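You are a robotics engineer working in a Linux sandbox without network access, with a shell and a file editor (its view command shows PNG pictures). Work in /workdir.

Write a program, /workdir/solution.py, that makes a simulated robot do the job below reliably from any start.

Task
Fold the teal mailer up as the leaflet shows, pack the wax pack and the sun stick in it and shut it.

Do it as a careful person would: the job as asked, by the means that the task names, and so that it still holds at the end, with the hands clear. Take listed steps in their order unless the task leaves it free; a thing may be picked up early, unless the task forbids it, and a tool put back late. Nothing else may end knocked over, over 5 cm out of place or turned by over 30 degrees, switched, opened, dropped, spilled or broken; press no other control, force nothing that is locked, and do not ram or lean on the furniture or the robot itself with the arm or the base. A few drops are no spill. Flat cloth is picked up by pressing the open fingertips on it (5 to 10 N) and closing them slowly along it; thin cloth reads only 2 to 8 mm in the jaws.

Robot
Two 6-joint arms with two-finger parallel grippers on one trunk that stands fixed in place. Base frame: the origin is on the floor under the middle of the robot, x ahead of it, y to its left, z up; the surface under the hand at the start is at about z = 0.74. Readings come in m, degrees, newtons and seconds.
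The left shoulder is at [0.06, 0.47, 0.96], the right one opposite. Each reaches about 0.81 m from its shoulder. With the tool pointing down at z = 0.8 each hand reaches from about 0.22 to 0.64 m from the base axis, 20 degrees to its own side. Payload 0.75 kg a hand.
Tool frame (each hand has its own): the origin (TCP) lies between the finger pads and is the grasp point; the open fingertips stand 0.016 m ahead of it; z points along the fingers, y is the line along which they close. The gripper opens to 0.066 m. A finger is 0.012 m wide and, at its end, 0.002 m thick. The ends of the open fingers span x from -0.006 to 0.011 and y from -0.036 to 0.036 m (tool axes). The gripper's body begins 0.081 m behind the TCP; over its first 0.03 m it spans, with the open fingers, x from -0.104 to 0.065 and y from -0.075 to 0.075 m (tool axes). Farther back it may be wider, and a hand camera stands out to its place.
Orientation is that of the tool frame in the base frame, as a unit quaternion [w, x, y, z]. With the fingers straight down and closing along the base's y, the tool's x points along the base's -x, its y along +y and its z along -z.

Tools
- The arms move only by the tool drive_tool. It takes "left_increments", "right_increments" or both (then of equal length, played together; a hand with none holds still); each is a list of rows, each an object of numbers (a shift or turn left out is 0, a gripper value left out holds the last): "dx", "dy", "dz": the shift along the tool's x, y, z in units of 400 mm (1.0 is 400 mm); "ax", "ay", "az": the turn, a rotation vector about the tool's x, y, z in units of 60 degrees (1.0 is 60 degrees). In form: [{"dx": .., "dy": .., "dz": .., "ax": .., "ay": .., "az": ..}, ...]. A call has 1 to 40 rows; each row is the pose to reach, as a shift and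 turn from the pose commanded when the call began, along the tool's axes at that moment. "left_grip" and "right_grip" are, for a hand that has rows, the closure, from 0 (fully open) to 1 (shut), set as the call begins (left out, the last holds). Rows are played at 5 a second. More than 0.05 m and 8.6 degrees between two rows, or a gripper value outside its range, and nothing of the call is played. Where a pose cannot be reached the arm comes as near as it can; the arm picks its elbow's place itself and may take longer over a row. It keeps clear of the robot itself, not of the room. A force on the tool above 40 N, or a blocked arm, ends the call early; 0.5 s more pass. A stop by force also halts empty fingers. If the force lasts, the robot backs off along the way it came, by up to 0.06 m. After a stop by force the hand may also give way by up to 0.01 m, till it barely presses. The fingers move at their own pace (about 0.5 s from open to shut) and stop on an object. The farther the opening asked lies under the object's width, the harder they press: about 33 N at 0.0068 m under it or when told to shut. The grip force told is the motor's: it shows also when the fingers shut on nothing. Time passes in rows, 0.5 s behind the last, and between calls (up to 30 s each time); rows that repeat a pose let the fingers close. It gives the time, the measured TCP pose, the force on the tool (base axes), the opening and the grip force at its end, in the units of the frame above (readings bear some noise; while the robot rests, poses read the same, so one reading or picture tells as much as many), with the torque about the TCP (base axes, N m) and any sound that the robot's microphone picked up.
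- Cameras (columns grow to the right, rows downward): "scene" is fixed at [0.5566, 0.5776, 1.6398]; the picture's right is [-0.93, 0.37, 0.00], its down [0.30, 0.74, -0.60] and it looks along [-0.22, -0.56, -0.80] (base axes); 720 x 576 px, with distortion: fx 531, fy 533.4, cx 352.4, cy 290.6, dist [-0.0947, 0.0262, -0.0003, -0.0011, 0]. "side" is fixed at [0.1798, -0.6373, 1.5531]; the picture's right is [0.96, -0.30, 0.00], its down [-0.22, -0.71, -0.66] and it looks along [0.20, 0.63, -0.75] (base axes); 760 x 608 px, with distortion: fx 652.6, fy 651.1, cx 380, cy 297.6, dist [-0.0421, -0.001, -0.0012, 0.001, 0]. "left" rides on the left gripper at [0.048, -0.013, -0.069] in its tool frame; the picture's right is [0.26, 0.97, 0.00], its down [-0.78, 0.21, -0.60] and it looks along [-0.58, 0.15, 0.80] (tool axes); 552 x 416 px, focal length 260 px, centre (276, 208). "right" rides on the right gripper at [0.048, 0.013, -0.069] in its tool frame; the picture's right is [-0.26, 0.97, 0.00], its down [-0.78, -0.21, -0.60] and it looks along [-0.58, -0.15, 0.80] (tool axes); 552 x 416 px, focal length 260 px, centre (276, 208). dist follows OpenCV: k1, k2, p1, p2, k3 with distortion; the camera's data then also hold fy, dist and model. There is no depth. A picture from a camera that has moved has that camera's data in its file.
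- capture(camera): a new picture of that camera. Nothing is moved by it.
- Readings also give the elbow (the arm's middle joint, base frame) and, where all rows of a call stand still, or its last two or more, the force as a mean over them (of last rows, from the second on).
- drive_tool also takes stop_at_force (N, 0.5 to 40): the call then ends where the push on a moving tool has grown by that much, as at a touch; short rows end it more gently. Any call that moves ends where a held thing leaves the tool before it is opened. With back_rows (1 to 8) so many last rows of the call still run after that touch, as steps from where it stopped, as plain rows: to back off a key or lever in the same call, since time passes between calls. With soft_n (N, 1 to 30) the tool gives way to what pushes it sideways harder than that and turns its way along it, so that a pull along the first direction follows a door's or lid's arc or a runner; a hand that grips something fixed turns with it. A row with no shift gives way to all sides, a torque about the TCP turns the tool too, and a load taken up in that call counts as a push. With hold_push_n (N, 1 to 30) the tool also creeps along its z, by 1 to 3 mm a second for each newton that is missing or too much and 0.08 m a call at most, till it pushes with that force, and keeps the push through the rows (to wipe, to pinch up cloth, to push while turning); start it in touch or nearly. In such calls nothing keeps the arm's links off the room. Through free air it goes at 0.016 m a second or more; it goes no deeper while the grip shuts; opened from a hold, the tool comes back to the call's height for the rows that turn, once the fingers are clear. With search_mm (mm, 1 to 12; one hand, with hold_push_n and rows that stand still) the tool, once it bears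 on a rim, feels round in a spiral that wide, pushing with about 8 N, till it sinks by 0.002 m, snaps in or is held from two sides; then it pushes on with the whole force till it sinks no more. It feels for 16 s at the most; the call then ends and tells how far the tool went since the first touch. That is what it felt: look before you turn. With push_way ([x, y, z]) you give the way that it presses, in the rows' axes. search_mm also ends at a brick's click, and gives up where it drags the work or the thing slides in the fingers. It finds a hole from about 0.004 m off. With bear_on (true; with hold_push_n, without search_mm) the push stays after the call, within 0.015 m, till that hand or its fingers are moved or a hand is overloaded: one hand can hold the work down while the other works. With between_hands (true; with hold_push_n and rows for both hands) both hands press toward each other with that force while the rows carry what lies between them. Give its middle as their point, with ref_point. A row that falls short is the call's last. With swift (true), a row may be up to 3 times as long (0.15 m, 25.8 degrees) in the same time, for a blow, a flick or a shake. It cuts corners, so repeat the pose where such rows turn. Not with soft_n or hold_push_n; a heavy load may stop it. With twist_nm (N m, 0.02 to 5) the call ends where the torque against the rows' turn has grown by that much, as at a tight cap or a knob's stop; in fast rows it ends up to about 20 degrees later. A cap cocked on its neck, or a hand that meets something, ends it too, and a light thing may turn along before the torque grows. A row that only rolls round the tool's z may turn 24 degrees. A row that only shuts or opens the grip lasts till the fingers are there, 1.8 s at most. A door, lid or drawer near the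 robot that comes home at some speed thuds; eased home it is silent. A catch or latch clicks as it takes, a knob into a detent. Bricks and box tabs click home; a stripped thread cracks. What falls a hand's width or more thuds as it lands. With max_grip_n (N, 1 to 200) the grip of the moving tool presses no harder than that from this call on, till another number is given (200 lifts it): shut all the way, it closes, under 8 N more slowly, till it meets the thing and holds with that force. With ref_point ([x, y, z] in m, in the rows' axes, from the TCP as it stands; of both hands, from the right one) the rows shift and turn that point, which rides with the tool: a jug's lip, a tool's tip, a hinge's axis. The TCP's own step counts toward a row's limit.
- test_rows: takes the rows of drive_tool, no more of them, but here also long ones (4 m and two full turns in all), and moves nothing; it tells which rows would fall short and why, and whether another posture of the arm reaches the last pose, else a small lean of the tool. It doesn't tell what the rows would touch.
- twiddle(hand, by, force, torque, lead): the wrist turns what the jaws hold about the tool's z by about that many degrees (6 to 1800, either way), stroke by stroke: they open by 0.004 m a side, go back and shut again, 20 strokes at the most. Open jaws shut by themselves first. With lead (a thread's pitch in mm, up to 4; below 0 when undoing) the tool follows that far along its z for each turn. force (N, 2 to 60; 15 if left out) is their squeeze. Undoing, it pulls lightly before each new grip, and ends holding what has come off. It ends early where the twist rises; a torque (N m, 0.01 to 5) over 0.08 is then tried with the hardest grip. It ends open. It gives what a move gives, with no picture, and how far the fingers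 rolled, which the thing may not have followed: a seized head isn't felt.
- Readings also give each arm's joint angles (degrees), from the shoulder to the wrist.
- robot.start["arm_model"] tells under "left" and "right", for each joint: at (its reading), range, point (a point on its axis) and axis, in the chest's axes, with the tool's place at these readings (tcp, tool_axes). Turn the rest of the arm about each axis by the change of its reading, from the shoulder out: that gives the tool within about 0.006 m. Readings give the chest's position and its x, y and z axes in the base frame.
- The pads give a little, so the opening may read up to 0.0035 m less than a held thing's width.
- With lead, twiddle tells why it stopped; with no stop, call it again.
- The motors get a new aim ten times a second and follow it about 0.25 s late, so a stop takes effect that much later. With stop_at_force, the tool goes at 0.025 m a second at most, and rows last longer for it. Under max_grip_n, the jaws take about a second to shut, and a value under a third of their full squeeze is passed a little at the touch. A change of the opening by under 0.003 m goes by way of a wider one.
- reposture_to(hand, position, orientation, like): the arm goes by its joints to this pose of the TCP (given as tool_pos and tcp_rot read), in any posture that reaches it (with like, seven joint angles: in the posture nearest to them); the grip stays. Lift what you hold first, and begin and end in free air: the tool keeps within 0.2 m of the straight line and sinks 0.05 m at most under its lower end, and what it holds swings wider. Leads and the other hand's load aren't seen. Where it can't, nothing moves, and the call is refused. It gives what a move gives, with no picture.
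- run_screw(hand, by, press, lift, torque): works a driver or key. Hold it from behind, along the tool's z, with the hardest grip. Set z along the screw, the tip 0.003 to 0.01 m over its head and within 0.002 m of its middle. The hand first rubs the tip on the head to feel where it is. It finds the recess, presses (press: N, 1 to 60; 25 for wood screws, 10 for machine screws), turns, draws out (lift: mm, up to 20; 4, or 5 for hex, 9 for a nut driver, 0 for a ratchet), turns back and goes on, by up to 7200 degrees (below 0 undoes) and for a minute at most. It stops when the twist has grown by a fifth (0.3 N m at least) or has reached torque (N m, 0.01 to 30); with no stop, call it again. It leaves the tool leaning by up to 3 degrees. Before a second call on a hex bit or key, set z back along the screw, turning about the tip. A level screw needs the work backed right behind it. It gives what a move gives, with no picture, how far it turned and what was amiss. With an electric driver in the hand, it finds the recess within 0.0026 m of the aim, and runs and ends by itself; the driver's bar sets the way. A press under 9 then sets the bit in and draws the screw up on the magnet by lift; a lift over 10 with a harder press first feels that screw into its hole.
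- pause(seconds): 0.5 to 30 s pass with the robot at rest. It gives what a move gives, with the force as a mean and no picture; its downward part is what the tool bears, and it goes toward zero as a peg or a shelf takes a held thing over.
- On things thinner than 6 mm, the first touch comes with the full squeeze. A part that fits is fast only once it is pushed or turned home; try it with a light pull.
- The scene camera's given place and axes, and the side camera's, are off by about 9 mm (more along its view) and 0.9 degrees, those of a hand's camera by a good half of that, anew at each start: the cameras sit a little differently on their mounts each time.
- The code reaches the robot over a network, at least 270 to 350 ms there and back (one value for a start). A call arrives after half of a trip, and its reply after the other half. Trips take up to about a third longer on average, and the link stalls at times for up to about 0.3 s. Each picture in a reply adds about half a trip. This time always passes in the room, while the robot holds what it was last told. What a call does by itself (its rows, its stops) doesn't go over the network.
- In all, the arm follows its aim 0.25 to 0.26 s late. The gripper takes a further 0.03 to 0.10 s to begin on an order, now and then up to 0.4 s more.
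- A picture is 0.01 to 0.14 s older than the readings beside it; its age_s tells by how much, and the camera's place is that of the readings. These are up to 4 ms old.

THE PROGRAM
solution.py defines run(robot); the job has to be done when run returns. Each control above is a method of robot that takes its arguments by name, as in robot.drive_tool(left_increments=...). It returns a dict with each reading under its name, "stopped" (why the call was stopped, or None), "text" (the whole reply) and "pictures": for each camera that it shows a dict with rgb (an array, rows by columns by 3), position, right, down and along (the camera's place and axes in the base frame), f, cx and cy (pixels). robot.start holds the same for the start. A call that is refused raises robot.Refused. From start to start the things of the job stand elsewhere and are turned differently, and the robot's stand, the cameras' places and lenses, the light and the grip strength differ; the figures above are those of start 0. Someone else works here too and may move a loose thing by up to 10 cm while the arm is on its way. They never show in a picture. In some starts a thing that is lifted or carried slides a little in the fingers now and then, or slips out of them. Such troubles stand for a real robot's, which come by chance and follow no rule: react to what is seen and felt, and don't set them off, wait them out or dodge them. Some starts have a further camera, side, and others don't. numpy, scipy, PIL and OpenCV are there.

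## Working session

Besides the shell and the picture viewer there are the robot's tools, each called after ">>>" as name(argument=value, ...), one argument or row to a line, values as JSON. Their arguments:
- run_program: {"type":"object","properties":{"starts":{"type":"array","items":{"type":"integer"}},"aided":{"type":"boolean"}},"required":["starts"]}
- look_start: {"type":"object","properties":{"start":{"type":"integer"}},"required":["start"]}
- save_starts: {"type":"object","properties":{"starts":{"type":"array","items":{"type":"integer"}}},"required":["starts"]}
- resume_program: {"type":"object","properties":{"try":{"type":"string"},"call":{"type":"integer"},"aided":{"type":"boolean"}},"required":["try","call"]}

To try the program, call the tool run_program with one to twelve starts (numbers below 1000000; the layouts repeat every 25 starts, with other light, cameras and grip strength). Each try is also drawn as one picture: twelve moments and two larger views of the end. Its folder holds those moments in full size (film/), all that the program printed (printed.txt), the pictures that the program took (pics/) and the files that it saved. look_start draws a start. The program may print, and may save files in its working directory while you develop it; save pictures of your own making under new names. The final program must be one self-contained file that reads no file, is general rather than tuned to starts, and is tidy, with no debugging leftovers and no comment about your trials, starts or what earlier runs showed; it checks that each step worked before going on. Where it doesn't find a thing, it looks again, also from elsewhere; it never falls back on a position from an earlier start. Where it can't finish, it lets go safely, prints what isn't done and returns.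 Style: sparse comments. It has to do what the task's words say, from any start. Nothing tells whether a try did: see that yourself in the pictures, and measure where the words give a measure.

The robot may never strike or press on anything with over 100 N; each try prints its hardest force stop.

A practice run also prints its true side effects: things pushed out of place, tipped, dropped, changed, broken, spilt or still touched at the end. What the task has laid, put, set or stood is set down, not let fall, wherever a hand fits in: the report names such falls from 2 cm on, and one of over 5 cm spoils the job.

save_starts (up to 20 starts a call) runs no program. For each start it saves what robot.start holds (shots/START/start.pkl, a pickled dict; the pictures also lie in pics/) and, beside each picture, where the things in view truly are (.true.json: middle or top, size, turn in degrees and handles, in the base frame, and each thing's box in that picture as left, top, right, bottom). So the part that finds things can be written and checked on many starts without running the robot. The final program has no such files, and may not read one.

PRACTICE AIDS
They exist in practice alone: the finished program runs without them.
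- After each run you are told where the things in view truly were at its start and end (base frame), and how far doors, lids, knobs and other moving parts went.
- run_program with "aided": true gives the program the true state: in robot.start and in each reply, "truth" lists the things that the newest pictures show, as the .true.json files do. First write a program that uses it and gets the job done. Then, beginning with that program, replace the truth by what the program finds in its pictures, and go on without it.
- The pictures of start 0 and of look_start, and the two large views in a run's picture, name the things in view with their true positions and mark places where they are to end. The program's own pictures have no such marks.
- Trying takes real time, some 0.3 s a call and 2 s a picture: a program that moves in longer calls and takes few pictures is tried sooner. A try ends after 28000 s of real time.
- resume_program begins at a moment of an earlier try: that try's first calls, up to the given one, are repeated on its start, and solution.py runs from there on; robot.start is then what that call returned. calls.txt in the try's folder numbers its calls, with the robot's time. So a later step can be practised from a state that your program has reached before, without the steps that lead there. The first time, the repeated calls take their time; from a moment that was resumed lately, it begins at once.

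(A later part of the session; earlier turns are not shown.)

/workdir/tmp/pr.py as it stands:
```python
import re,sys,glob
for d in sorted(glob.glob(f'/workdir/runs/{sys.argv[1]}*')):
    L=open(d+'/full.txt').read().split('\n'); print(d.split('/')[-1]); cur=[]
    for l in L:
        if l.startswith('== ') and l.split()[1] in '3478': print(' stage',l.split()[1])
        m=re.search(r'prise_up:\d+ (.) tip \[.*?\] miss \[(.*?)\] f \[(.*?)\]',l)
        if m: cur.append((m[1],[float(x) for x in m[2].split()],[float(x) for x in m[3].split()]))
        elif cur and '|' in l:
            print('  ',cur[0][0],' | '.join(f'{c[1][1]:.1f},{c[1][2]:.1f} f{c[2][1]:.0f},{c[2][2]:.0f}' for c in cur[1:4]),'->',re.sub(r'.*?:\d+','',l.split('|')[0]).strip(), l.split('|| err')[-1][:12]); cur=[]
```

>>> run_program(
  starts=[206,219,302,304,312,317,301,311],
  aided=true,
)

```text
start 206: the program ran to its end; ended at 1463 s after 609 calls; force stops 0; side effects: none; picture: runs/074_start206/film.png
truly, at the start (base frame, m): teal mailer middle [0.37, 0.003, 0.741], turned -113.0 degrees; wax pack middle [0.418, 0.376, 0.75], turned -17.0 degrees; teal mailer inside top [0.373, 0.001, 0.743], turned -113.0 degrees; sun stick middle [0.482, -0.311, 0.749], turned -20.0 degrees; teal mailer right outer wall middle [0.325, -0.103, 0.741], turned to -0.0 degrees (shut 90.0, open 0.0); teal mailer right wall top middle [0.312, -0.135, 0.741], turned to -0.0 degrees (shut 90.0, open 0.0); teal mailer right back ear middle [0.403, -0.121, 0.741], turned to 0.0 degrees (shut 90.0, open 0.0); teal mailer right inner wall middle [0.298, -0.167, 0.741], turned to -0.0 degrees (shut 90.0, open 0.0); teal mailer right front ear middle [0.258, -0.06, 0.741], turned to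 -0.0 degrees (shut 90.0, open 0.0); teal mailer back wall middle [0.444, -0.029, 0.741], turned to -0.0 degrees (shut 90.0, open 0.0); teal mailer right lid wing middle [0.479, -0.147, 0.741], turned to 0.0 degrees (shut 90.0, open 0.0); teal mailer front wall middle [0.296, 0.034, 0.741], turned to 0.0 degrees (shut 90.0, open 0.0); teal mailer left front ear middle [0.336, 0.127, 0.741], turned to -0.0 degrees (shut 90.0, open 0.0); teal mailer lid middle [0.517, -0.059, 0.741], turned to -0.0 degrees (shut 90.0, open 0.0); teal mailer left outer wall middle [0.414, 0.109, 0.741], turned to -0.0 degrees (shut 90.0, open 0.0); teal mailer left wall top middle [0.428, 0.141, 0.741], turned to -0.0 degrees (shut 90.0, open 0.0)
truly, at the end (base frame, m): teal mailer middle [0.399, -0.01, 0.741], turned -91.0 degrees; wax pack middle [0.407, 0.014, 0.753], turned 177.0 degrees; teal mailer inside top [0.403, -0.01, 0.743], turned -91.0 degrees; sun stick middle [0.406, -0.049, 0.752], turned 5.0 degrees; teal mailer left wall top middle [0.401, 0.07, 0.804], turned to 91.0 degrees (shut 90.0, open 0.0); teal mailer right wall top middle [0.398, -0.09, 0.805], turned to 87.5 degrees (shut 90.0, open 0.0); teal mailer left outer wall middle [0.401, 0.073, 0.773], turned to 89.6 degrees (shut 90.0, open 0.0); teal mailer left front ear middle [0.372, 0.071, 0.773], turned to 89.4 degrees (shut 90.0, open 0.0); teal mailer right outer wall middle [0.398, -0.094, 0.773], turned to 89.6 degrees (shut 90.0, open 0.0); teal mailer left inner wall middle [0.401, 0.066, 0.774], turned to 88.4 degrees (shut 90.0, open 0.0); teal mailer right front ear middle [0.368, -0.09, 0.773], turned to 89.4 degrees (shut 90.0, open 0.0); teal mailer left back ear middle [0.428, 0.069, 0.771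], turned to 89.4 degrees (shut 90.0, open 0.0); teal mailer right inner wall middle [0.398, -0.086, 0.774], turned to 91.8 degrees (shut 90.0, open 0.0); teal mailer right lid wing middle [0.4, -0.082, 0.779], turned to 91.5 degrees (shut 90.0, open 0.0); teal mailer lid middle [0.4, -0.01, 0.802], turned to 91.5 degrees (shut 90.0, open 0.0); teal mailer tuck flap middle [0.353, -0.009, 0.772], turned to 88.0 degrees (shut 90.0, open 0.0)
truly, parts that move: teal mailer right outer wall turns from 90 (shut) to 0 (open) degrees: -0 at the start, -0.2 to 90.6 on the way, 89.6 at the end; teal mailer right wall top turns from 90 (shut) to 0 (open) degrees: -0 at the start, -0 to 99 on the way, 87.5 at the end; teal mailer right back ear turns from 90 (shut) to 0 (open) degrees: 0 at the start, -36.4 to 172 on the way, 89.4 at the end; teal mailer right inner wall turns from 90 (shut) to 0 (open) degrees: -0 at the start, -0 to 108.6 on the way, 91.8 at the end; teal mailer right front ear turns from 90 (shut) to 0 (open) degrees: -0 at the start, -14.1 to 163.1 on the way, 89.4 at the end; teal mailer back wall turns from 90 (shut) to 0 (open) degrees: -0 at the start, -0 to 91.2 on the way, 91.2 at the end; teal mailer right lid wing turns from 90 (shut) to 0 (open) degrees: 0 at the start, -1 to 172 on the way, 91.5 at the end; teal mailer front wall turns from 90 (shut) to 0 (open) degrees: 0 at the start, 0 to 143.3 on the way, 86.5 at the end
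[609] The mailer is folded, packed and shut.
calls 609 clock 1461.4 F=91 B=88 Lid=92 Tk=88 lo=90 lt=91 li=88 lfe=90 lbe=89 lw=96 ro=90 rt=88 ri=92 rfe=90 rbe=89 rw=92

start 219: the program ran to its end; ended at 1485 s after 671 calls; force stops 1, the hardest at 41 N; side effects: none; picture: runs/074_start219/film.png
truly, at the start (base frame, m): teal mailer middle [0.412, -0.06, 0.741], turned 102.0 degrees; wax pack middle [0.317, 0.288, 0.75], turned 150.0 degrees; teal mailer inside top [0.408, -0.061, 0.743], turned 102.0 degrees; sun stick middle [0.355, -0.314, 0.749], turned -104.0 degrees; teal mailer left back ear middle [0.356, -0.176, 0.741], turned to 0.0 degrees (shut 90.0, open 0.0); teal mailer left wall top middle [0.444, -0.206, 0.741], turned to -0.0 degrees (shut 90.0, open 0.0); teal mailer left outer wall middle [0.436, -0.172, 0.741], turned to -0.0 degrees (shut 90.0, open 0.0); teal mailer left inner wall middle [0.451, -0.239, 0.741], turned to -0.0 degrees (shut 90.0, open 0.0); teal mailer left lid wing middle [0.277, -0.187, 0.741], turned to 0.0 degrees (shut 90.0, open 0.0); teal mailer left front ear middle [0.511, -0.142, 0.741], turned to -0.0 degrees (shut 90.0, open 0.0); teal mailer back wall middle [0.333, -0.077, 0.741], turned to -0.0 degrees (shut 90.0, open 0.0); teal mailer lid middle [0.256, -0.094, 0.741], turned to -0.0 degrees (shut 90.0, open 0.0); teal mailer front wall middle [0.49, -0.043, 0.741], turned to 0.0 degrees (shut 90.0, open 0.0); teal mailer right back ear middle [0.313, 0.022, 0.741], turned to 0.0 degrees (shut 90.0, open 0.0); teal mailer right inner wall middle [0.372, 0.12, 0.741], turned to -0.0 degrees (shut 90.0, open 0.0); teal mailer right lid wing middle [0.236, -0.001, 0.741],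 turned to 0.0 degrees (shut 90.0, open 0.0)
truly, at the end (base frame, m): teal mailer middle [0.387, -0.009, 0.741], turned -88.0 degrees; wax pack middle [0.39, 0.017, 0.753], turned 0.0 degrees; teal mailer inside top [0.391, -0.009, 0.743], turned -88.0 degrees; sun stick middle [0.395, -0.045, 0.752], turned 7.0 degrees; teal mailer left wall top middle [0.385, 0.071, 0.804], turned to 92.7 degrees (shut 90.0, open 0.0); teal mailer right wall top middle [0.389, -0.09, 0.805], turned to 89.2 degrees (shut 90.0, open 0.0); teal mailer left outer wall middle [0.384, 0.074, 0.773], turned to 89.6 degrees (shut 90.0, open 0.0); teal mailer right outer wall middle [0.389, -0.093, 0.773], turned to 89.6 degrees (shut 90.0, open 0.0); teal mailer right front ear middle [0.359, -0.09, 0.773], turned to 89.4 degrees (shut 90.0, open 0.0); teal mailer left front ear middle [0.354, 0.07, 0.773], turned to 89.4 degrees (shut 90.0, open 0.0); teal mailer left inner wall middle [0.385, 0.067, 0.774], turned to 86.6 degrees (shut 90.0, open 0.0); teal mailer left lid wing middle [0.387, 0.062, 0.779], turned to 92.7 degrees (shut 90.0, open 0.0); teal mailer left back ear middle [0.411, 0.071, 0.771], turned to 89.5 degrees (shut 90.0, open 0.0); teal mailer right inner wall middle [0.389, -0.086, 0.774], turned to 90.1 degrees (shut 90.0, open 0.0); teal mailer right lid wing middle [0.391, -0.082, 0.779], turned to 89.1 degrees (shut 90.0, open 0.0); teal mailer right back ear middle [0.416, -0.089, 0.771], turned to 89.5 degrees (shut 90.0, open 0.0)
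truly, parts that move: teal mailer left back ear turns from 90 (shut) to 0 (open) degrees: 0 at the start, -31.6 to 167.9 on the way, 89.5 at the end; teal mailer left wall top turns from 90 (shut) to 0 (open) degrees: -0 at the start, -0 to 99.5 on the way, 92.7 at the end; teal mailer left outer wall turns from 90 (shut) to 0 (open) degrees: -0 at the start, -1.7 to 90.6 on the way, 89.6 at the end; teal mailer left inner wall turns from 90 (shut) to 0 (open) degrees: -0 at the start, -0 to 109.1 on the way, 86.6 at the end; teal mailer left lid wing turns from 90 (shut) to 0 (open) degrees: 0 at the start, 0 to 172 on the way, 92.7 at the end; teal mailer left front ear turns from 90 (shut) to 0 (open) degrees: -0 at the start, -19.1 to 163.2 on the way, 89.4 at the end; teal mailer back wall turns from 90 (shut) to 0 (open) degrees: -0 at the start, -0.1 to 91.2 on the way, 91.2 at the end; teal mailer lid turns from 90 (shut) to 0 (open) degrees: -0 at the start, -5.8 to 91.6 on the way, 91.5 at the end
[42] making room for the sun stick: the sun stick is no longer there
[151] raising the back wall: the right wrist is at its limit
   [240] STOP lift_wall:1219 stopped in row 7 (left hand): the force on the tool passed its limit at 41 N (the readings are from after the stop); the commanded pose is now the mea
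[240] raising the front wall: a move was stopped: stopped in row 7 (left hand): the force on the tool passed its limit at 41 N (the readings are from after the stop); the commanded pose is now the measured one
[671] The mailer is folded, packed and shut.
calls 671 clock 1483.1 F=88 B=88 Lid=87 Tk=90 lo=88 lt=93 li=86 lfe=90 lbe=89 lw=93 ro=90 rt=89 ri=90 rfe=90 rbe=89 rw=89

start 302: the program ran to its end; ended at 1540 s after 645 calls; force stops 0; side effects: none; picture: runs/074_start302/film.png
truly, at the start (base frame, m): teal mailer middle [0.382, -0.053, 0.741], turned -50.0 degrees; wax pack middle [0.5, 0.311, 0.75], turned 104.0 degrees; teal mailer inside top [0.385, -0.051, 0.743], turned -50.0 degrees; sun stick middle [0.438, -0.3, 0.749], turned 175.0 degrees; teal mailer left back ear middle [0.377, 0.075, 0.741], turned to 0.0 degrees (shut 90.0, open 0.0); teal mailer left wall top middle [0.285, 0.061, 0.741], turned to -0.0 degrees (shut 90.0, open 0.0); teal mailer left outer wall middle [0.308, 0.034, 0.741], turned to -0.0 degrees (shut 90.0, open 0.0); teal mailer left inner wall middle [0.263, 0.087, 0.741], turned to -0.0 degrees (shut 90.0, open 0.0); teal mailer left lid wing middle [0.442, 0.122, 0.741], turned to 0.0 degrees (shut 90.0, open 0.0); teal mailer back wall middle [0.444, -0.001, 0.741], turned to -0.0 degrees (shut 90.0, open 0.0); teal mailer left front ear middle [0.256, -0.027, 0.741], turned to -0.0 degrees (shut 90.0, open 0.0); teal mailer lid middle [0.504, 0.05, 0.741], turned to -0.0 degrees (shut 90.0, open 0.0); teal mailer front wall middle [0.321, -0.105, 0.741], turned to 0.0 degrees (shut 90.0, open 0.0); teal mailer tuck flap middle [0.561, 0.098, 0.741], turned to -0.0 degrees (shut 90.0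, open 0.0); teal mailer right back ear middle [0.508, -0.08, 0.741], turned to 0.0 degrees (shut 90.0, open 0.0); teal mailer right lid wing middle [0.565, -0.023, 0.741], turned to 0.0 degrees (shut 90.0, open 0.0)
truly, at the end (base frame, m): teal mailer middle [0.396, -0.009, 0.741], turned -87.0 degrees; wax pack middle [0.397, 0.017, 0.753], turned 2.0 degrees; teal mailer inside top [0.4, -0.009, 0.743], turned -87.0 degrees; sun stick middle [0.405, -0.045, 0.752], turned -173.0 degrees; teal mailer left wall top middle [0.391, 0.071, 0.804], turned to 94.2 degrees (shut 90.0, open 0.0); teal mailer right wall top middle [0.401, -0.089, 0.804], turned to 94.4 degrees (shut 90.0, open 0.0); teal mailer left outer wall middle [0.391, 0.074, 0.773], turned to 89.6 degrees (shut 90.0, open 0.0); teal mailer left front ear middle [0.362, 0.069, 0.773], turned to 89.4 degrees (shut 90.0, open 0.0); teal mailer right front ear middle [0.371, -0.091, 0.773], turned to 89.7 degrees (shut 90.0, open 0.0); teal mailer right outer wall middle [0.401, -0.093, 0.773], turned to 89.6 degrees (shut 90.0, open 0.0); teal mailer left inner wall middle [0.391, 0.067, 0.773], turned to 85.1 degrees (shut 90.0, open 0.0); teal mailer left back ear middle [0.418, 0.072, 0.771], turned to 89.4 degrees (shut 90.0, open 0.0); teal mailer left lid wing middle [0.393, 0.062, 0.779], turned to 92.4 degrees (shut 90.0, open 0.0); teal mailer right inner wall middle [0.4, -0.086, 0.773], turned to 84.9 degrees (shut 90.0, open 0.0); teal mailer right lid wing middle [0.402, -0.081, 0.779], turned to 89.2 degrees (shut 90.0, open 0.0); teal mailer right back ear middle [0.427, -0.088, 0.771], turned to 89.6 degrees (shut 90.0, open 0.0)
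truly, parts that move: teal mailer left back ear turns from 90 (shut) to 0 (open) degrees: 0 at the start, -33.6 to 166.8 on the way, 89.4 at the end; teal mailer left wall top turns from 90 (shut) to 0 (open) degrees: -0 at the start, -0.1 to 99.3 on the way, 94.2 at the end; teal mailer left outer wall turns from 90 (shut) to 0 (open) degrees: -0 at the start, -2.5 to 90.6 on the way, 89.6 at the end; teal mailer left inner wall turns from 90 (shut) to 0 (open) degrees: -0 at the start, -0 to 107.5 on the way, 85.1 at the end; teal mailer left lid wing turns from 90 (shut) to 0 (open) degrees: 0 at the start, 0 to 172 on the way, 92.4 at the end; teal mailer back wall turns from 90 (shut) to 0 (open) degrees: -0 at the start, -0.1 to 91.2 on the way, 91.2 at the end; teal mailer left front ear turns from 90 (shut) to 0 (open) degrees: -0 at the start, -16.9 to 158.4 on the way, 89.4 at the end; teal mailer lid turns from 90 (shut) to 0 (open) degrees: -0 at the start, -5 to 91.6 on the way, 91.5 at the end
[645] The mailer is folded, packed and shut.
calls 645 clock 1537.9 F=90 B=89 Lid=88 Tk=90 lo=90 lt=95 li=84 lfe=90 lbe=89 lw=92 ro=90 rt=95 ri=84 rfe=90 rbe=89 rw=89

start 304: the program ran to its end; ended at 1447 s after 614 calls; force stops 0; side effects: none; picture: runs/074_start304/film.png
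truly, at the start (base frame, m): teal mailer middle [0.412, -0.113, 0.741], turned 40.0 degrees; wax pack middle [0.335, 0.235, 0.75], turned -107.0 degrees; teal mailer inside top [0.409, -0.11, 0.743], turned 40.0 degrees; sun stick middle [0.385, -0.329, 0.749], turned 43.0 degrees; teal mailer tuck flap middle [0.261, 0.067, 0.741], turned to -0.0 degrees (shut 90.0, open 0.0); teal mailer lid middle [0.309, 0.009, 0.741], turned to -0.0 degrees (shut 90.0, open 0.0); teal mailer right lid wing middle [0.382, 0.07, 0.741], turned to 0.0 degrees (shut 90.0, open 0.0); teal mailer left front ear middle [0.385, -0.239, 0.741], turned to -0.0 degrees (shut 90.0, open 0.0); teal mailer left lid wing middle [0.237, -0.052, 0.741], turned to 0.0 degrees (shut 90.0, open 0.0); teal mailer back wall middle [0.36, -0.051, 0.741], turned to -0.0 degrees (shut 90.0, open 0.0); teal mailer left wall top middle [0.297, -0.209, 0.741], turned to -0.0 degrees (shut 90.0, open 0.0); teal mailer left outer wall middle [0.323, -0.187, 0.741], turned to -0.0 degrees (shut 90.0, open 0.0); teal mailer left inner wall middle [0.271, -0.231, 0.741], turned to -0.0 degrees (shut 90.0, open 0.0); teal mailer right back ear middle [0.438, 0.012, 0.741], turned to 0.0 degrees (shut 90.0, open 0.0); teal mailer front wall middle [0.463, -0.175, 0.741], turned to 0.0 degrees (shut 90.0, open 0.0); teal mailer left back ear middle [0.283, -0.118, 0.741], turned to 0.0 degrees (shut 90.0, open 0.0)
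truly, at the end (base frame, m): teal mailer middle [0.408, -0.003, 0.741], turned -90.0 degrees; wax pack middle [0.413, 0.023, 0.753], turned 175.0 degrees; teal mailer inside top [0.412, -0.003, 0.743], turned -90.0 degrees; sun stick middle [0.416, -0.049, 0.752], turned -169.0 degrees; teal mailer left wall top middle [0.408, 0.077, 0.804], turned to 94.4 degrees (shut 90.0, open 0.0); teal mailer right wall top middle [0.409, -0.083, 0.805], turned to 87.0 degrees (shut 90.0, open 0.0); teal mailer left outer wall middle [0.408, 0.081, 0.773], turned to 89.6 degrees (shut 90.0, open 0.0); teal mailer left front ear middle [0.378, 0.077, 0.773], turned to 89.4 degrees (shut 90.0, open 0.0); teal mailer left inner wall middle [0.408, 0.073, 0.773], turned to 85.0 degrees (shut 90.0, open 0.0); teal mailer right outer wall middle [0.409, -0.087, 0.773], turned to 89.6 degrees (shut 90.0, open 0.0); teal mailer left lid wing middle [0.409, 0.067, 0.779], turned to 93.9 degrees (shut 90.0, open 0.0); teal mailer right front ear middle [0.379, -0.083, 0.773], turned to 89.5 degrees (shut 90.0, open 0.0); teal mailer left back ear middle [0.435, 0.077, 0.771], turned to 89.4 degrees (shut 90.0, open 0.0); teal mailer right inner wall middle [0.409, -0.079, 0.774], turned to 92.3 degrees (shut 90.0, open 0.0); teal mailer right lid wing middle [0.41, -0.074, 0.779], turned to 91.7 degrees (shut 90.0, open 0.0); teal mailer right back ear middle [0.436, -0.083, 0.771], turned to 89.5 degrees (shut 90.0, open 0.0)
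truly, parts that move: teal mailer tuck flap turns from 90 (shut) to 0 (open) degrees: -0 at the start, -0.7 to 115.9 on the way, 88 at the end; teal mailer lid turns from 90 (shut) to 0 (open) degrees: -0 at the start, -4.6 to 91.6 on the way, 91.5 at the end; teal mailer right lid wing turns from 90 (shut) to 0 (open) degrees: 0 at the start, -0.9 to 172 on the way, 91.7 at the end; teal mailer left front ear turns from 90 (shut) to 0 (open) degrees: -0 at the start, -16.5 to 168.7 on the way, 89.4 at the end; teal mailer left lid wing turns from 90 (shut) to 0 (open) degrees: 0 at the start, 0 to 172 on the way, 93.9 at the end; teal mailer back wall turns from 90 (shut) to 0 (open) degrees: -0 at the start, -0.1 to 91.2 on the way, 91.2 at the end; teal mailer left wall top turns from 90 (shut) to 0 (open) degrees: -0 at the start, -0 to 98.7 on the way, 94.4 at the end; teal mailer left outer wall turns from 90 (shut) to 0 (open) degrees: -0 at the start, -1.1 to 90.7 on the way, 89.6 at the end
[473] packing the wax pack: the wax pack is no longer there
[614] The mailer is folded, packed and shut.
calls 614 clock 1445.1 F=89 B=91 Lid=88 Tk=90 lo=88 lt=95 li=84 lfe=90 lbe=89 lw=94 ro=90 rt=87 ri=92 rfe=90 rbe=89 rw=94

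start 312: the program ran to its end; ended at 1379 s after 605 calls; force stops 0; side effects: none; picture: runs/074_start312/film.png
truly, at the start (base frame, m): teal mailer middle [0.444, -0.09, 0.741], turned 57.0 degrees; wax pack middle [0.294, 0.273, 0.75], turned 76.0 degrees; teal mailer inside top [0.44, -0.088, 0.743], turned 57.0 degrees; sun stick middle [0.488, -0.32, 0.749], turned -138.0 degrees; teal mailer left front ear middle [0.454, -0.218, 0.741], turned to -0.0 degrees (shut 90.0, open 0.0); teal mailer left inner wall middle [0.343, -0.244, 0.741], turned to -0.0 degrees (shut 90.0, open 0.0); teal mailer left wall top middle [0.362, -0.216, 0.741], turned to -0.0 degrees (shut 90.0, open 0.0); teal mailer left outer wall middle [0.381, -0.187, 0.741], turned to -0.0 degrees (shut 90.0, open 0.0); teal mailer right lid wing middle [0.363, 0.076, 0.741], turned to 0.0 degrees (shut 90.0, open 0.0); teal mailer front wall middle [0.511, -0.134, 0.741], turned to 0.0 degrees (shut 90.0, open 0.0); teal mailer tuck flap middle [0.248, 0.038, 0.741], turned to -0.0 degrees (shut 90.0, open 0.0); teal mailer lid middle [0.31, -0.003, 0.741], turned to -0.0 degrees (shut 90.0, open 0.0); teal mailer left back ear middle [0.322, -0.132, 0.741], turned to 0.0 degrees (shut 90.0, open 0.0); teal mailer right back ear middle [0.433, 0.038, 0.741], turned to 0.0 degrees (shut 90.0, open 0.0); teal mailer back wall middle [0.376, -0.046, 0.741], turned to -0.0 degrees (shut 90.0, open 0.0); teal mailer left lid wing middle [0.259, -0.083, 0.741], turned to 0.0 degrees (shut 90.0, open 0.0)
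truly, at the end (base frame, m): teal mailer middle [0.407, -0.004, 0.741], turned -84.0 degrees; wax pack middle [0.409, 0.02, 0.753], turned 5.0 degrees; teal mailer inside top [0.411, -0.003, 0.743], turned -84.0 degrees; sun stick middle [0.418, -0.045, 0.752], turned 20.0 degrees; teal mailer left wall top middle [0.398, 0.076, 0.804], turned to 92.2 degrees (shut 90.0, open 0.0); teal mailer left outer wall middle [0.398, 0.079, 0.773], turned to 89.6 degrees (shut 90.0, open 0.0); teal mailer right wall top middle [0.415, -0.083, 0.804], turned to 94.3 degrees (shut 90.0, open 0.0); teal mailer left back ear middle [0.425, 0.079, 0.771], turned to 89.4 degrees (shut 90.0, open 0.0); teal mailer left front ear middle [0.368, 0.073, 0.773], turned to 89.4 degrees (shut 90.0, open 0.0); teal mailer left inner wall middle [0.399, 0.072, 0.774], turned to 87.1 degrees (shut 90.0, open 0.0); teal mailer left lid wing middle [0.401, 0.066, 0.779], turned to 95.1 degrees (shut 90.0, open 0.0); teal mailer right front ear middle [0.385, -0.086, 0.773], turned to 89.7 degrees (shut 90.0, open 0.0); teal mailer right outer wall middle [0.416, -0.087, 0.773], turned to 89.6 degrees (shut 90.0, open 0.0); teal mailer right inner wall middle [0.415, -0.08, 0.773], turned to 85.0 degrees (shut 90.0, open 0.0); teal mailer right lid wing middle [0.416, -0.074, 0.779], turned to 92.7 degrees (shut 90.0, open 0.0); teal mailer right back ear middle [0.442, -0.08, 0.771], turned to 89.7 degrees (shut 90.0, open 0.0)
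truly, parts that move: teal mailer left front ear turns from 90 (shut) to 0 (open) degrees: -0 at the start, -11.4 to 161 on the way, 89.4 at the end; teal mailer left inner wall turns from 90 (shut) to 0 (open) degrees: -0 at the start, -0 to 107.9 on the way, 87.1 at the end; teal mailer left wall top turns from 90 (shut) to 0 (open) degrees: -0 at the start, -0.1 to 99.4 on the way, 92.2 at the end; teal mailer left outer wall turns from 90 (shut) to 0 (open) degrees: -0 at the start, -3.2 to 90.6 on the way, 89.6 at the end; teal mailer right lid wing turns from 90 (shut) to 0 (open) degrees: 0 at the start, -0.6 to 172 on the way, 92.7 at the end; teal mailer front wall turns from 90 (shut) to 0 (open) degrees: 0 at the start, 0 to 141.1 on the way, 85.2 at the end; teal mailer tuck flap turns from 90 (shut) to 0 (open) degrees: -0 at the start, -0.4 to 118.4 on the way, 88 at the end; teal mailer lid turns from 90 (shut) to 0 (open) degrees: -0 at the start, -4.9 to 91.6 on the way, 91.5 at the end
[605] The mailer is folded, packed and shut.
calls 605 clock 1377.1 F=89 B=88 Lid=92 Tk=90 lo=90 lt=93 li=87 lfe=90 lbe=89 lw=95 ro=90 rt=95 ri=84 rfe=90 rbe=89 rw=93

start 317: the program ran to its end; ended at 1471 s after 656 calls; force stops 0; side effects: none; picture: runs/074_start317/film.png
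truly, at the start (base frame, m): teal mailer middle [0.505, -0.022, 0.741], turned 98.0 degrees; wax pack middle [0.457, 0.368, 0.75], turned 24.0 degrees; teal mailer inside top [0.501, -0.023, 0.743], turned 98.0 degrees; sun stick middle [0.339, -0.35, 0.749], turned -66.0 degrees; teal mailer left lid wing middle [0.36, -0.137, 0.741], turned to 0.0 degrees (shut 90.0, open 0.0); teal mailer left back ear middle [0.44, -0.133, 0.741], turned to 0.0 degrees (shut 90.0, open 0.0); teal mailer lid middle [0.347, -0.043, 0.741], turned to -0.0 degrees (shut 90.0, open 0.0); teal mailer left wall top middle [0.525, -0.171, 0.741], turned to -0.0 degrees (shut 90.0, open 0.0); teal mailer left inner wall middle [0.529, -0.204, 0.741], turned to -0.0 degrees (shut 90.0, open 0.0); teal mailer left outer wall middle [0.52, -0.136, 0.741], turned to -0.0 degrees (shut 90.0, open 0.0); teal mailer tuck flap middle [0.272, -0.053, 0.741], turned to -0.0 degrees (shut 90.0, open 0.0); teal mailer back wall middle [0.425, -0.033, 0.741], turned to -0.0 degrees (shut 90.0, open 0.0); teal mailer right lid wing middle [0.335, 0.051, 0.741], turned to 0.0 degrees (shut 90.0, open 0.0); teal mailer right back ear middle [0.413, 0.068, 0.741], turned to 0.0 degrees (shut 90.0, open 0.0); teal mailer right wall top middle [0.485, 0.126, 0.741], turned to -0.0 degrees (shut 90.0, open 0.0); teal mailer right inner wall middle [0.481, 0.16, 0.741], turned to -0.0 degrees (shut 90.0, open 0.0)
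truly, at the end (base frame, m): teal mailer middle [0.402, -0.017, 0.741], turned -87.0 degrees; wax pack middle [0.413, 0.009, 0.753], turned 3.0 degrees; teal mailer inside top [0.406, -0.017, 0.743], turned -87.0 degrees; sun stick middle [0.406, -0.043, 0.752], turned 3.0 degrees; teal mailer left wall top middle [0.399, 0.063, 0.805], turned to 88.7 degrees (shut 90.0, open 0.0); teal mailer right wall top middle [0.406, -0.097, 0.804], turned to 92.5 degrees (shut 90.0, open 0.0); teal mailer left outer wall middle [0.399, 0.066, 0.773], turned to 89.6 degrees (shut 90.0, open 0.0); teal mailer left front ear middle [0.37, 0.061, 0.773], turned to 89.4 degrees (shut 90.0, open 0.0); teal mailer left inner wall middle [0.399, 0.059, 0.774], turned to 90.7 degrees (shut 90.0, open 0.0); teal mailer right front ear middle [0.377, -0.099, 0.773], turned to 89.4 degrees (shut 90.0, open 0.0); teal mailer right outer wall middle [0.406, -0.101, 0.773], turned to 89.6 degrees (shut 90.0, open 0.0); teal mailer left back ear middle [0.426, 0.064, 0.771], turned to 89.4 degrees (shut 90.0, open 0.0); teal mailer left lid wing middle [0.401, 0.053, 0.779], turned to 93.3 degrees (shut 90.0, open 0.0); teal mailer right inner wall middle [0.406, -0.094, 0.774], turned to 86.8 degrees (shut 90.0, open 0.0); teal mailer right lid wing middle [0.407, -0.088, 0.779], turned to 92.9 degrees (shut 90.0, open 0.0); teal mailer right back ear middle [0.433, -0.096, 0.771], turned to 89.4 degrees (shut 90.0, open 0.0)
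truly, parts that move: teal mailer left lid wing turns from 90 (shut) to 0 (open) degrees: 0 at the start, 0 to 172 on the way, 93.3 at the end; teal mailer left back ear turns from 90 (shut) to 0 (open) degrees: 0 at the start, -28.9 to 170 on the way, 89.4 at the end; teal mailer lid turns from 90 (shut) to 0 (open) degrees: -0 at the start, -2.8 to 91.6 on the way, 91.5 at the end; teal mailer left wall top turns from 90 (shut) to 0 (open) degrees: -0 at the start, -0.2 to 98.9 on the way, 88.7 at the end; teal mailer left inner wall turns from 90 (shut) to 0 (open) degrees: -0 at the start, -0 to 108.8 on the way, 90.7 at the end; teal mailer left outer wall turns from 90 (shut) to 0 (open) degrees: -0 at the start, -2 to 90.7 on the way, 89.6 at the end; teal mailer tuck flap turns from 90 (shut) to 0 (open) degrees: -0 at the start, -0.1 to 118.2 on the way, 88 at the end; teal mailer back wall turns from 90 (shut) to 0 (open) degrees: -0 at the start, -0.1 to 91.2 on the way, 91.2 at the end
[656] The mailer is folded, packed and shut.
calls 656 clock 1469.1 F=89 B=91 Lid=88 Tk=90 lo=88 lt=89 li=91 lfe=90 lbe=89 lw=93 ro=90 rt=93 ri=86 rfe=90 rbe=89 rw=93

start 301: the program ran to its end; ended at 1429 s after 624 calls; force stops 0; side effects: none; picture: runs/074_start301/film.png
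truly, at the start (base frame, m): teal mailer middle [0.37, -0.109, 0.741], turned 17.0 degrees; wax pack middle [0.444, 0.335, 0.75], turned -148.0 degrees; teal mailer inside top [0.368, -0.105, 0.743], turned 17.0 degrees; sun stick middle [0.438, -0.315, 0.749], turned 163.0 degrees; teal mailer lid middle [0.322, 0.043, 0.741], turned to -0.0 degrees (shut 90.0, open 0.0); teal mailer tuck flap middle [0.3, 0.115, 0.741], turned to -0.0 degrees (shut 90.0, open 0.0); teal mailer right lid wing middle [0.413, 0.071, 0.741], turned to 0.0 degrees (shut 90.0, open 0.0); teal mailer back wall middle [0.346, -0.032, 0.741], turned to -0.0 degrees (shut 90.0, open 0.0); teal mailer right back ear middle [0.443, -0.003, 0.741], turned to 0.0 degrees (shut 90.0, open 0.0); teal mailer left lid wing middle [0.232, 0.015, 0.741], turned to 0.0 degrees (shut 90.0, open 0.0); teal mailer left back ear middle [0.249, -0.064, 0.741], turned to 0.0 degrees (shut 90.0, open 0.0); teal mailer left outer wall middle [0.26, -0.143, 0.741], turned to -0.0 degrees (shut 90.0, open 0.0); teal mailer left front ear middle [0.296, -0.214, 0.741], turned to -0.0 degrees (shut 90.0, open 0.0); teal mailer front wall middle [0.393, -0.185, 0.741], turned to 0.0 degrees (shut 90.0, open 0.0); teal mailer left wall top middle [0.226, -0.154, 0.741], turned to -0.0 degrees (shut 90.0, open 0.0); teal mailer right outer wall middle [0.479, -0.075, 0.741], turned to -0.0 degrees (shut 90.0, open 0.0)
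truly, at the end (base frame, m): teal mailer middle [0.407, -0.011, 0.741], turned -87.0 degrees; wax pack middle [0.409, 0.014, 0.753], turned -179.0 degrees; teal mailer inside top [0.411, -0.011, 0.743], turned -87.0 degrees; sun stick middle [0.417, -0.053, 0.752], turned -166.0 degrees; teal mailer left wall top middle [0.402, 0.069, 0.805], turned to 88.0 degrees (shut 90.0, open 0.0); teal mailer right wall top middle [0.411, -0.091, 0.805], turned to 88.7 degrees (shut 90.0, open 0.0); teal mailer left outer wall middle [0.402, 0.073, 0.773], turned to 89.6 degrees (shut 90.0, open 0.0); teal mailer left front ear middle [0.372, 0.067, 0.773], turned to 89.4 degrees (shut 90.0, open 0.0); teal mailer left inner wall middle [0.403, 0.065, 0.774], turned to 91.3 degrees (shut 90.0, open 0.0); teal mailer left back ear middle [0.429, 0.071, 0.771], turned to 89.4 degrees (shut 90.0, open 0.0); teal mailer right front ear middle [0.381, -0.093, 0.773], turned to 89.4 degrees (shut 90.0, open 0.0); teal mailer left lid wing middle [0.405, 0.06, 0.779], turned to 93.9 degrees (shut 90.0, open 0.0); teal mailer right outer wall middle [0.411, -0.094, 0.773], turned to 89.6 degrees (shut 90.0, open 0.0); teal mailer right inner wall middle [0.411, -0.087, 0.774], turned to 90.6 degrees (shut 90.0, open 0.0); teal mailer right lid wing middle [0.413, -0.083, 0.779], turned to 89.1 degrees (shut 90.0, open 0.0); teal mailer right back ear middle [0.438, -0.089, 0.771], turned to 89.5 degrees (shut 90.0, open 0.0)
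truly, parts that move: teal mailer lid turns from 90 (shut) to 0 (open) degrees: -0 at the start, -5 to 91.6 on the way, 91.5 at the end; teal mailer tuck flap turns from 90 (shut) to 0 (open) degrees: -0 at the start, -0.4 to 117 on the way, 88 at the end; teal mailer right lid wing turns from 90 (shut) to 0 (open) degrees: 0 at the start, -0.7 to 172 on the way, 89.1 at the end; teal mailer back wall turns from 90 (shut) to 0 (open) degrees: -0 at the start, -0.1 to 91.2 on the way, 91.2 at the end; teal mailer right back ear turns from 90 (shut) to 0 (open) degrees: 0 at the start, -40.7 to 167.4 on the way, 89.5 at the end; teal mailer left lid wing turns from 90 (shut) to 0 (open) degrees: 0 at the start, 0 to 172 on the way, 93.9 at the end; teal mailer left back ear turns from 90 (shut) to 0 (open) degrees: 0 at the start, -41.1 to 172 on the way, 89.4 at the end; teal mailer left outer wall turns from 90 (shut) to 0 (open) degrees: -0 at the start, -1.1 to 90.7 on the way, 89.6 at the end
[624] The mailer is folded, packed and shut.
calls 624 clock 1427.1 F=86 B=92 Lid=86 Tk=86 lo=89 lt=88 li=91 lfe=90 lbe=89 lw=94 ro=90 rt=89 ri=90 rfe=90 rbe=89 rw=89

start 311: the program ran to its end; ended at 1514 s after 641 calls; force stops 0; side effects: none; picture: runs/074_start311/film.png
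truly, at the start (base frame, m): teal mailer middle [0.347, -0.004, 0.741], turned -131.0 degrees; wax pack middle [0.392, 0.255, 0.75], turned 17.0 degrees; teal mailer inside top [0.35, -0.007, 0.743], turned -131.0 degrees; sun stick middle [0.348, -0.324, 0.749], turned -96.0 degrees; teal mailer right lid wing middle [0.405, -0.18, 0.741], turned to 0.0 degrees (shut 90.0, open 0.0); teal mailer right back ear middle [0.341, -0.132, 0.741], turned to 0.0 degrees (shut 90.0, open 0.0); teal mailer lid middle [0.468, -0.108, 0.741], turned to -0.0 degrees (shut 90.0, open 0.0); teal mailer right wall top middle [0.249, -0.118, 0.741], turned to -0.0 degrees (shut 90.0, open 0.0); teal mailer right outer wall middle [0.272, -0.091, 0.741], turned to -0.0 degrees (shut 90.0, open 0.0); teal mailer back wall middle [0.408, -0.057, 0.741], turned to -0.0 degrees (shut 90.0, open 0.0); teal mailer right inner wall middle [0.227, -0.143, 0.741], turned to -0.0 degrees (shut 90.0, open 0.0); teal mailer tuck flap middle [0.525, -0.158, 0.741], turned to -0.0 degrees (shut 90.0, open 0.0); teal mailer left front ear middle [0.354, 0.124, 0.741], turned to -0.0 degrees (shut 90.0, open 0.0); teal mailer right front ear middle [0.221, -0.029, 0.741], turned to -0.0 degrees (shut 90.0, open 0.0); teal mailer left lid wing middle [0.53, -0.036, 0.741], turned to 0.0 degrees (shut 90.0, open 0.0); teal mailer front wall middle [0.286, 0.048, 0.741], turned to 0.0 degrees (shut 90.0, open 0.0)
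truly, at the end (base frame, m): teal mailer middle [0.41, -0.014, 0.741], turned -88.0 degrees; wax pack middle [0.418, 0.01, 0.753], turned 0.0 degrees; sun stick middle [0.414, -0.058, 0.752], turned 6.0 degrees; teal mailer left wall top middle [0.408, 0.066, 0.804], turned to 92.1 degrees (shut 90.0, open 0.0); teal mailer right wall top middle [0.413, -0.095, 0.804], turned to 94.3 degrees (shut 90.0, open 0.0); teal mailer left outer wall middle [0.407, 0.069, 0.773], turned to 89.6 degrees (shut 90.0, open 0.0); teal mailer left front ear middle [0.377, 0.065, 0.773], turned to 89.4 degrees (shut 90.0, open 0.0); teal mailer left inner wall middle [0.408, 0.062, 0.774], turned to 87.3 degrees (shut 90.0, open 0.0); teal mailer right front ear middle [0.382, -0.095, 0.773], turned to 89.4 degrees (shut 90.0, open 0.0); teal mailer right outer wall middle [0.413, -0.098, 0.773], turned to 89.6 degrees (shut 90.0, open 0.0); teal mailer left back ear middle [0.434, 0.066, 0.771], turned to 89.4 degrees (shut 90.0, open 0.0); teal mailer left lid wing middle [0.41, 0.056, 0.779], turned to 92.9 degrees (shut 90.0, open 0.0); teal mailer right inner wall middle [0.412, -0.091, 0.773], turned to 85.0 degrees (shut 90.0, open 0.0); teal mailer right lid wing middle [0.414, -0.087, 0.779], turned to 89.6 degrees (shut 90.0, open 0.0); teal mailer right back ear middle [0.439, -0.094, 0.771], turned to 89.5 degrees (shut 90.0, open 0.0); teal mailer lid middle [0.41, -0.014, 0.802], turned to 91.5 degrees (shut 90.0, open 0.0)
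truly, parts that move: teal mailer right lid wing turns from 90 (shut) to 0 (open) degrees: 0 at the start, -1.1 to 172 on the way, 89.6 at the end; teal mailer right back ear turns from 90 (shut) to 0 (open) degrees: 0 at the start, -37.4 to 172 on the way, 89.5 at the end; teal mailer lid turns from 90 (shut) to 0 (open) degrees: -0 at the start, -2.9 to 91.6 on the way, 91.5 at the end; teal mailer right wall top turns from 90 (shut) to 0 (open) degrees: -0 at the start, -0 to 98.4 on the way, 94.3 at the end; teal mailer right outer wall turns from 90 (shut) to 0 (open) degrees: -0 at the start, -0.2 to 90.8 on the way, 89.6 at the end; teal mailer back wall turns from 90 (shut) to 0 (open) degrees: -0 at the start, -0.1 to 91.2 on the way, 91.2 at the end; teal mailer right inner wall turns from 90 (shut) to 0 (open) degrees: -0 at the start, -0 to 108.5 on the way, 85 at the end; teal mailer tuck flap turns from 90 (shut) to 0 (open) degrees: -0 at the start, -0.2 to 118 on the way, 88 at the end
[641] The mailer is folded, packed and shut.
calls 641 clock 1512.3 F=91 B=91 Lid=92 Tk=90 lo=90 lt=92 li=87 lfe=90 lbe=89 lw=93 ro=90 rt=95 ri=84 rfe=90 rbe=89 rw=90
```

```bash
cd /workdir && python3 tmp/pr.py 074 | grep -v stage | cut -c1-150; sed -n 1219p runs/074_start219/solution.py; sed -n '/== 3/,/== 5/p' runs/074_start219/full.txt | grep -v prise_up | cut -c1-170
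```

```text
074_start206
   l 0.0,-0.3 f18,11 | -25.0,-8.7 f5,-0 | 0.3,-6.3 f-7,-5 ->   -3.5 2.1 0.
   l -1.0,-0.8 f20,10 | -10.4,-13.9 f8,2 | 1.1,-5.9 f-7,-4 -> lbe=29  -3.6 1.9 0.
   l -0.9,-0.7 f19,10 | -10.8,-5.0 f1,-5 | 0.4,-1.9 f-7,-5 -> lfe=5  -3.5 1.7 0.
   r -0.7,-0.6 f16,13 | -7.1,-3.1 f3,-5 | -1.4,0.6 f-6,-4 ->   -2.5 1.2 0.
   l -0.3,-0.5 f17,10 | -8.1,-5.1 f3,-4 | -0.9,-0.4 f-5,-4 -> lt=4 li=3 lbe=108  -3.8 1.7 0.
074_start219
   l -0.3,-1.1 f20,11 | -24.1,-11.5 f0,-7 | -1.1,-4.6 f-8,-4 -> lbe=4  3.7 0.5 0.1
   l -1.5,-1.4 f17,12 | -13.7,-11.6 f9,2 | -0.1,-4.4 f-6,-4 -> lbe=32 rfe=4  4.0 -1.0 -0
   l -0.4,-1.6 f20,9 | -11.0,-4.6 f1,-6 | -1.0,-0.7 f-7,-3 -> lfe=5 ri=3  4.2 -2.4 -0
   l -1.0,-1.0 f17,9 | -1.5,-8.0 f3,-6 | 3.1,-4.3 f-7,-4 -> lfe=18  4.2 -2.4 -0
   r -1.7,-0.9 f18,7 | -6.4,-2.6 f4,-4 | -1.4,1.0 f-6,-3 -> rt=3 rbe=98  3.0 -1.2 -0
   l -1.0,-1.0 f16,11 | -7.0,-5.7 f3,-5 | -1.3,-0.6 f-5,-4 ->   3.8 -0.4 0.
074_start301
   l -0.9,-0.8 f17,11 | 7.0,-14.2 f13,-0 | -0.8,-2.9 f-8,-4 -> lbe=7  2.0 0.9 0.1
   l -2.7,-0.9 f22,10 | -7.0,-12.0 f10,2 | -0.7,-3.2 f-8,-4 -> lbe=26  1.3 1.0 -0.
   l -1.7,-0.4 f22,12 | 1.9,-5.5 f8,-2 | -1.5,-1.1 f-8,-4 -> lfe=14 ri=4  1.5 0.9 0.6
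   r -1.1,-0.5 f18,10 | -7.7,-5.1 f3,-5 | -1.4,-0.6 f-5,-4 -> rt=4 ri=7  0.9 0.5 -0.
   l -2.9,-0.5 f14,10 | -4.1,-4.4 f4,-4 | -0.1,-0.5 f-6,-4 -> lt=6 li=6 lbe=107  1.1 0.9 0.4
074_start302
   r -0.6,-1.0 f19,11 | 6.9,-14.0 f10,-1 | -0.0,-5.3 f-6,-4 -> rbe=7  3.7 -1.5 -0
   r -2.1,-0.9 f20,12 | -11.0,-12.5 f8,1 | -1.2,-5.1 f-6,-3 -> rbe=30  3.8 0.3 -0.
   l -1.9,-1.0 f18,10 | -3.3,-6.2 f4,-6 | 0.1,-1.3 f-7,-5 -> lfe=19 ri=4  3.3 -0.6 -0
   r -0.5,-0.9 f18,14 | -9.4,-5.2 f3,-5 | -1.8,-0.6 f-5,-4 -> rt=4 ri=6  3.3 -0.6 -0
   l -0.7,-1.0 f17,11 | -6.5,-3.8 f3,-6 | -1.2,-0.0 f-7,-4 -> lt=4 li=5 lbe=103  3.1 -1.2 -0
074_start304
   l 0.3,-0.9 f20,10 | 6.7,-11.7 f17,4 | -0.6,-3.4 f-8,-4 -> lbe=9  -1.0 1.2 0.
   l -0.2,-0.5 f18,11 | 3.2,-6.2 f12,-0 | -1.8,-1.5 f-7,-4 -> lfe=13  -1.5 1.7 -0
   r -1.2,-0.4 f16,8 | 1.4,-4.2 f7,-1 | 0.3,-0.6 f-5,-4 -> ri=7 rbe=96  -2.3 1.3 0.
   l -0.4,-0.8 f15,8 | -6.8,-4.5 f3,-5 | 0.1,-0.4 f-5,-3 ->   -1.9 1.1 0.
074_start311
   l -1.1,-0.9 f20,10 | -22.3,-10.7 f4,-1 | -0.4,-4.0 f-8,-4 -> lbe=5  0.3 3.4 0.8
   l -2.4,-0.7 f14,12 | -9.7,-13.6 f7,2 | -1.5,-3.9 f-8,-4 -> lbe=28  0.3 3.0 0.9
   l -0.2,-0.4 f19,13 | -10.0,-5.9 f1,-4 | 0.3,-1.3 f-8,-4 -> lfe=8  1.3 3.3 0.9
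   r 0.1,-0.3 f17,14 | -8.3,-4.4 f3,-4 | -0.4,-0.6 f-5,-3 -> rt=2 ri=8  1.7 3.0 0.2
   l -0.6,-1.0 f17,9 | -7.3,-4.0 f4,-3 | -2.2,-0.1 f-6,-4 -> F=91 li=8 lw=9  1.7 3.8 0.3
074_start312
   r -0.2,-0.7 f16,13 | 6.7,-13.6 f11,0 | 1.7,-5.1 f-7,-4 -> lfe=3 rbe=7  6.7 -8.2 -0
   r -1.4,-0.5 f15,10 | -7.3,-15.4 f9,2 | 2.7,-6.1 f-7,-4 -> rbe=26  6.5 -8.3 -0
   l 0.8,-0.2 f23,11 | -6.5,-3.0 f4,-4 | 0.6,-1.5 f-8,-4 -> Tk=5 lfe=24 ri=6  6.5 -9.1 -0
   r -1.1,-0.9 f16,8 | -2.2,-6.2 f5,-4 | 1.5,-1.5 f-5,-4 -> li=6 rt=5 ri=7  5.5 -8.8 -0
   l -0.4,-0.4 f19,9 | -8.2,-3.2 f2,-5 | -1.2,-1.0 f-6,-4 -> lt=2 li=8 lbe=101  6.6 -9.1 -0
074_start317
   l -0.9,-0.9 f20,12 | 5.0,-10.5 f13,1 | 0.7,-4.6 f-7,-3 -> lbe=9  0.5 3.1 0.6
   l -1.0,-0.6 f19,10 | 2.5,-6.7 f8,-2 | -0.4,-0.7 f-7,-4 -> Tk=3 lfe=13  0.9 2.4 0.3
   r -0.8,-0.5 f16,9 | -1.3,-1.3 f8,-1 | -0.9,0.1 f-5,-4 -> ri=8  0.6 2.1 0.3
   l -0.5,-0.9 f19,12 | -7.7,-4.6 f3,-5 | -2.8,-1.7 f-6,-3 -> lt=4 li=5  0.3 2.3 0.3
    hand.go(hand.at((end * 90, 120, 2), angles, FINGER), under(0, 84), speed=30)
== 3 raising the back wall (call 85, 170 s)
[97] stroke:1162  | 404 46 -88  || err 1.2 3.3 -0.5 
[107] stroke:1162  | 346 21 -7  || err 3.9 -0.1 0.1 
[113] raise_wall:1263  | 346 21 -7  || err 3.5 0.3 0.1 
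[126] lift_wall:1210 lbe=4 | 347 21 -7  || err 3.7 0.5 0.1 rbe+77
[137] lift_wall:1210 lbe=32 rfe=4 | 347 21 -7  || err 4.0 -1.0 -0.0 rbe+77 lo+5 lt-6
[150] lift_wall:1222 B=23 ri=5 rfe=0 | 348 21 -8  || err 4.1 1.9 0.1 rt-11
[151] raising the back wall: the right wrist is at its limit
[162] attempt:1028 ri=-0 | 348 22 -8  || err 3.6 -0.1 0.2 rt-7
   [162] sun stick  396 -400 -109 || err -1.5 1.0 1.8 z=0.749 tilt=0 box: 99 -413 -103
   [162] wax pack  440 436 -126 || err 3.9 -4.6 4.0 z=0.75 tilt=0 box: 26 422 58
[174] stroke:1162  | 359 5 -2  || err 3.8 -0.7 -0.6 rt-8
[180] raise_wall:1263  | 359 5 -2  || err 3.5 -0.6 -0.5 rt-7
[194] raise_wall:1272 B=86 lbe=-4 rbe=-14 | 358 4 -2  || err 4.6 -0.1 -0.4 rt-6
== 4 raising the front wall (call 194, 421 s)
[206] stroke:1162  | 365 3 -1  || err 3.9 -1.1 -0.7 rt-7
[216] stroke:1162  | 404 3 0  || err 3.8 -1.3 -0.1 rt-6
[222] raise_wall:1263  | 404 3 0  || err 3.4 -1.1 -0.2 rt-6
[232] lift_wall:1210 lfe=5 ri=3 | 404 3 0  || err 4.2 -2.4 -0.2 
   [240] STOP lift_wall:1219 stopped in row 7 (left hand): the force on the tool passed its limit at 41 N (the readings are from after the stop); the commanded pose is no
[240] raising the front wall: a move was stopped: stopped in row 7 (left hand): the force on the tool passed its limit at 41 N (the readings are from after the stop); the
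[251] attempt:1028 ri=0 | 406 1 0  || err 3.1 -1.2 -0.1 
   [251] sun stick  395 -402 -112 || err 0.6 1.3 -0.5 z=0.749 tilt=0 box: -15 -401 -111
   [251] wax pack  438 430 -13 || err -2.0 -6.9 -62.8 z=0.75 tilt=0 box: 24 436 50
[257] raise_wall:1263  | 406 1 0  || err 2.0 -1.3 -0.1 
[268] lift_wall:1210 lfe=18 | 405 1 0  || err 4.2 -2.4 -0.0 
[280] lift_wall:1222 F=20 lbe=-0 | 405 0 0  || err 4.5 -0.2 -0.3 
[301] raise_wall:1272 F=87 lfe=-2 lbe=-4 rfe=-7 | 408 0 0  || err 4.0 -0.8 -0.7 
== 5 folding the left ears (call 301, 639 s)
```

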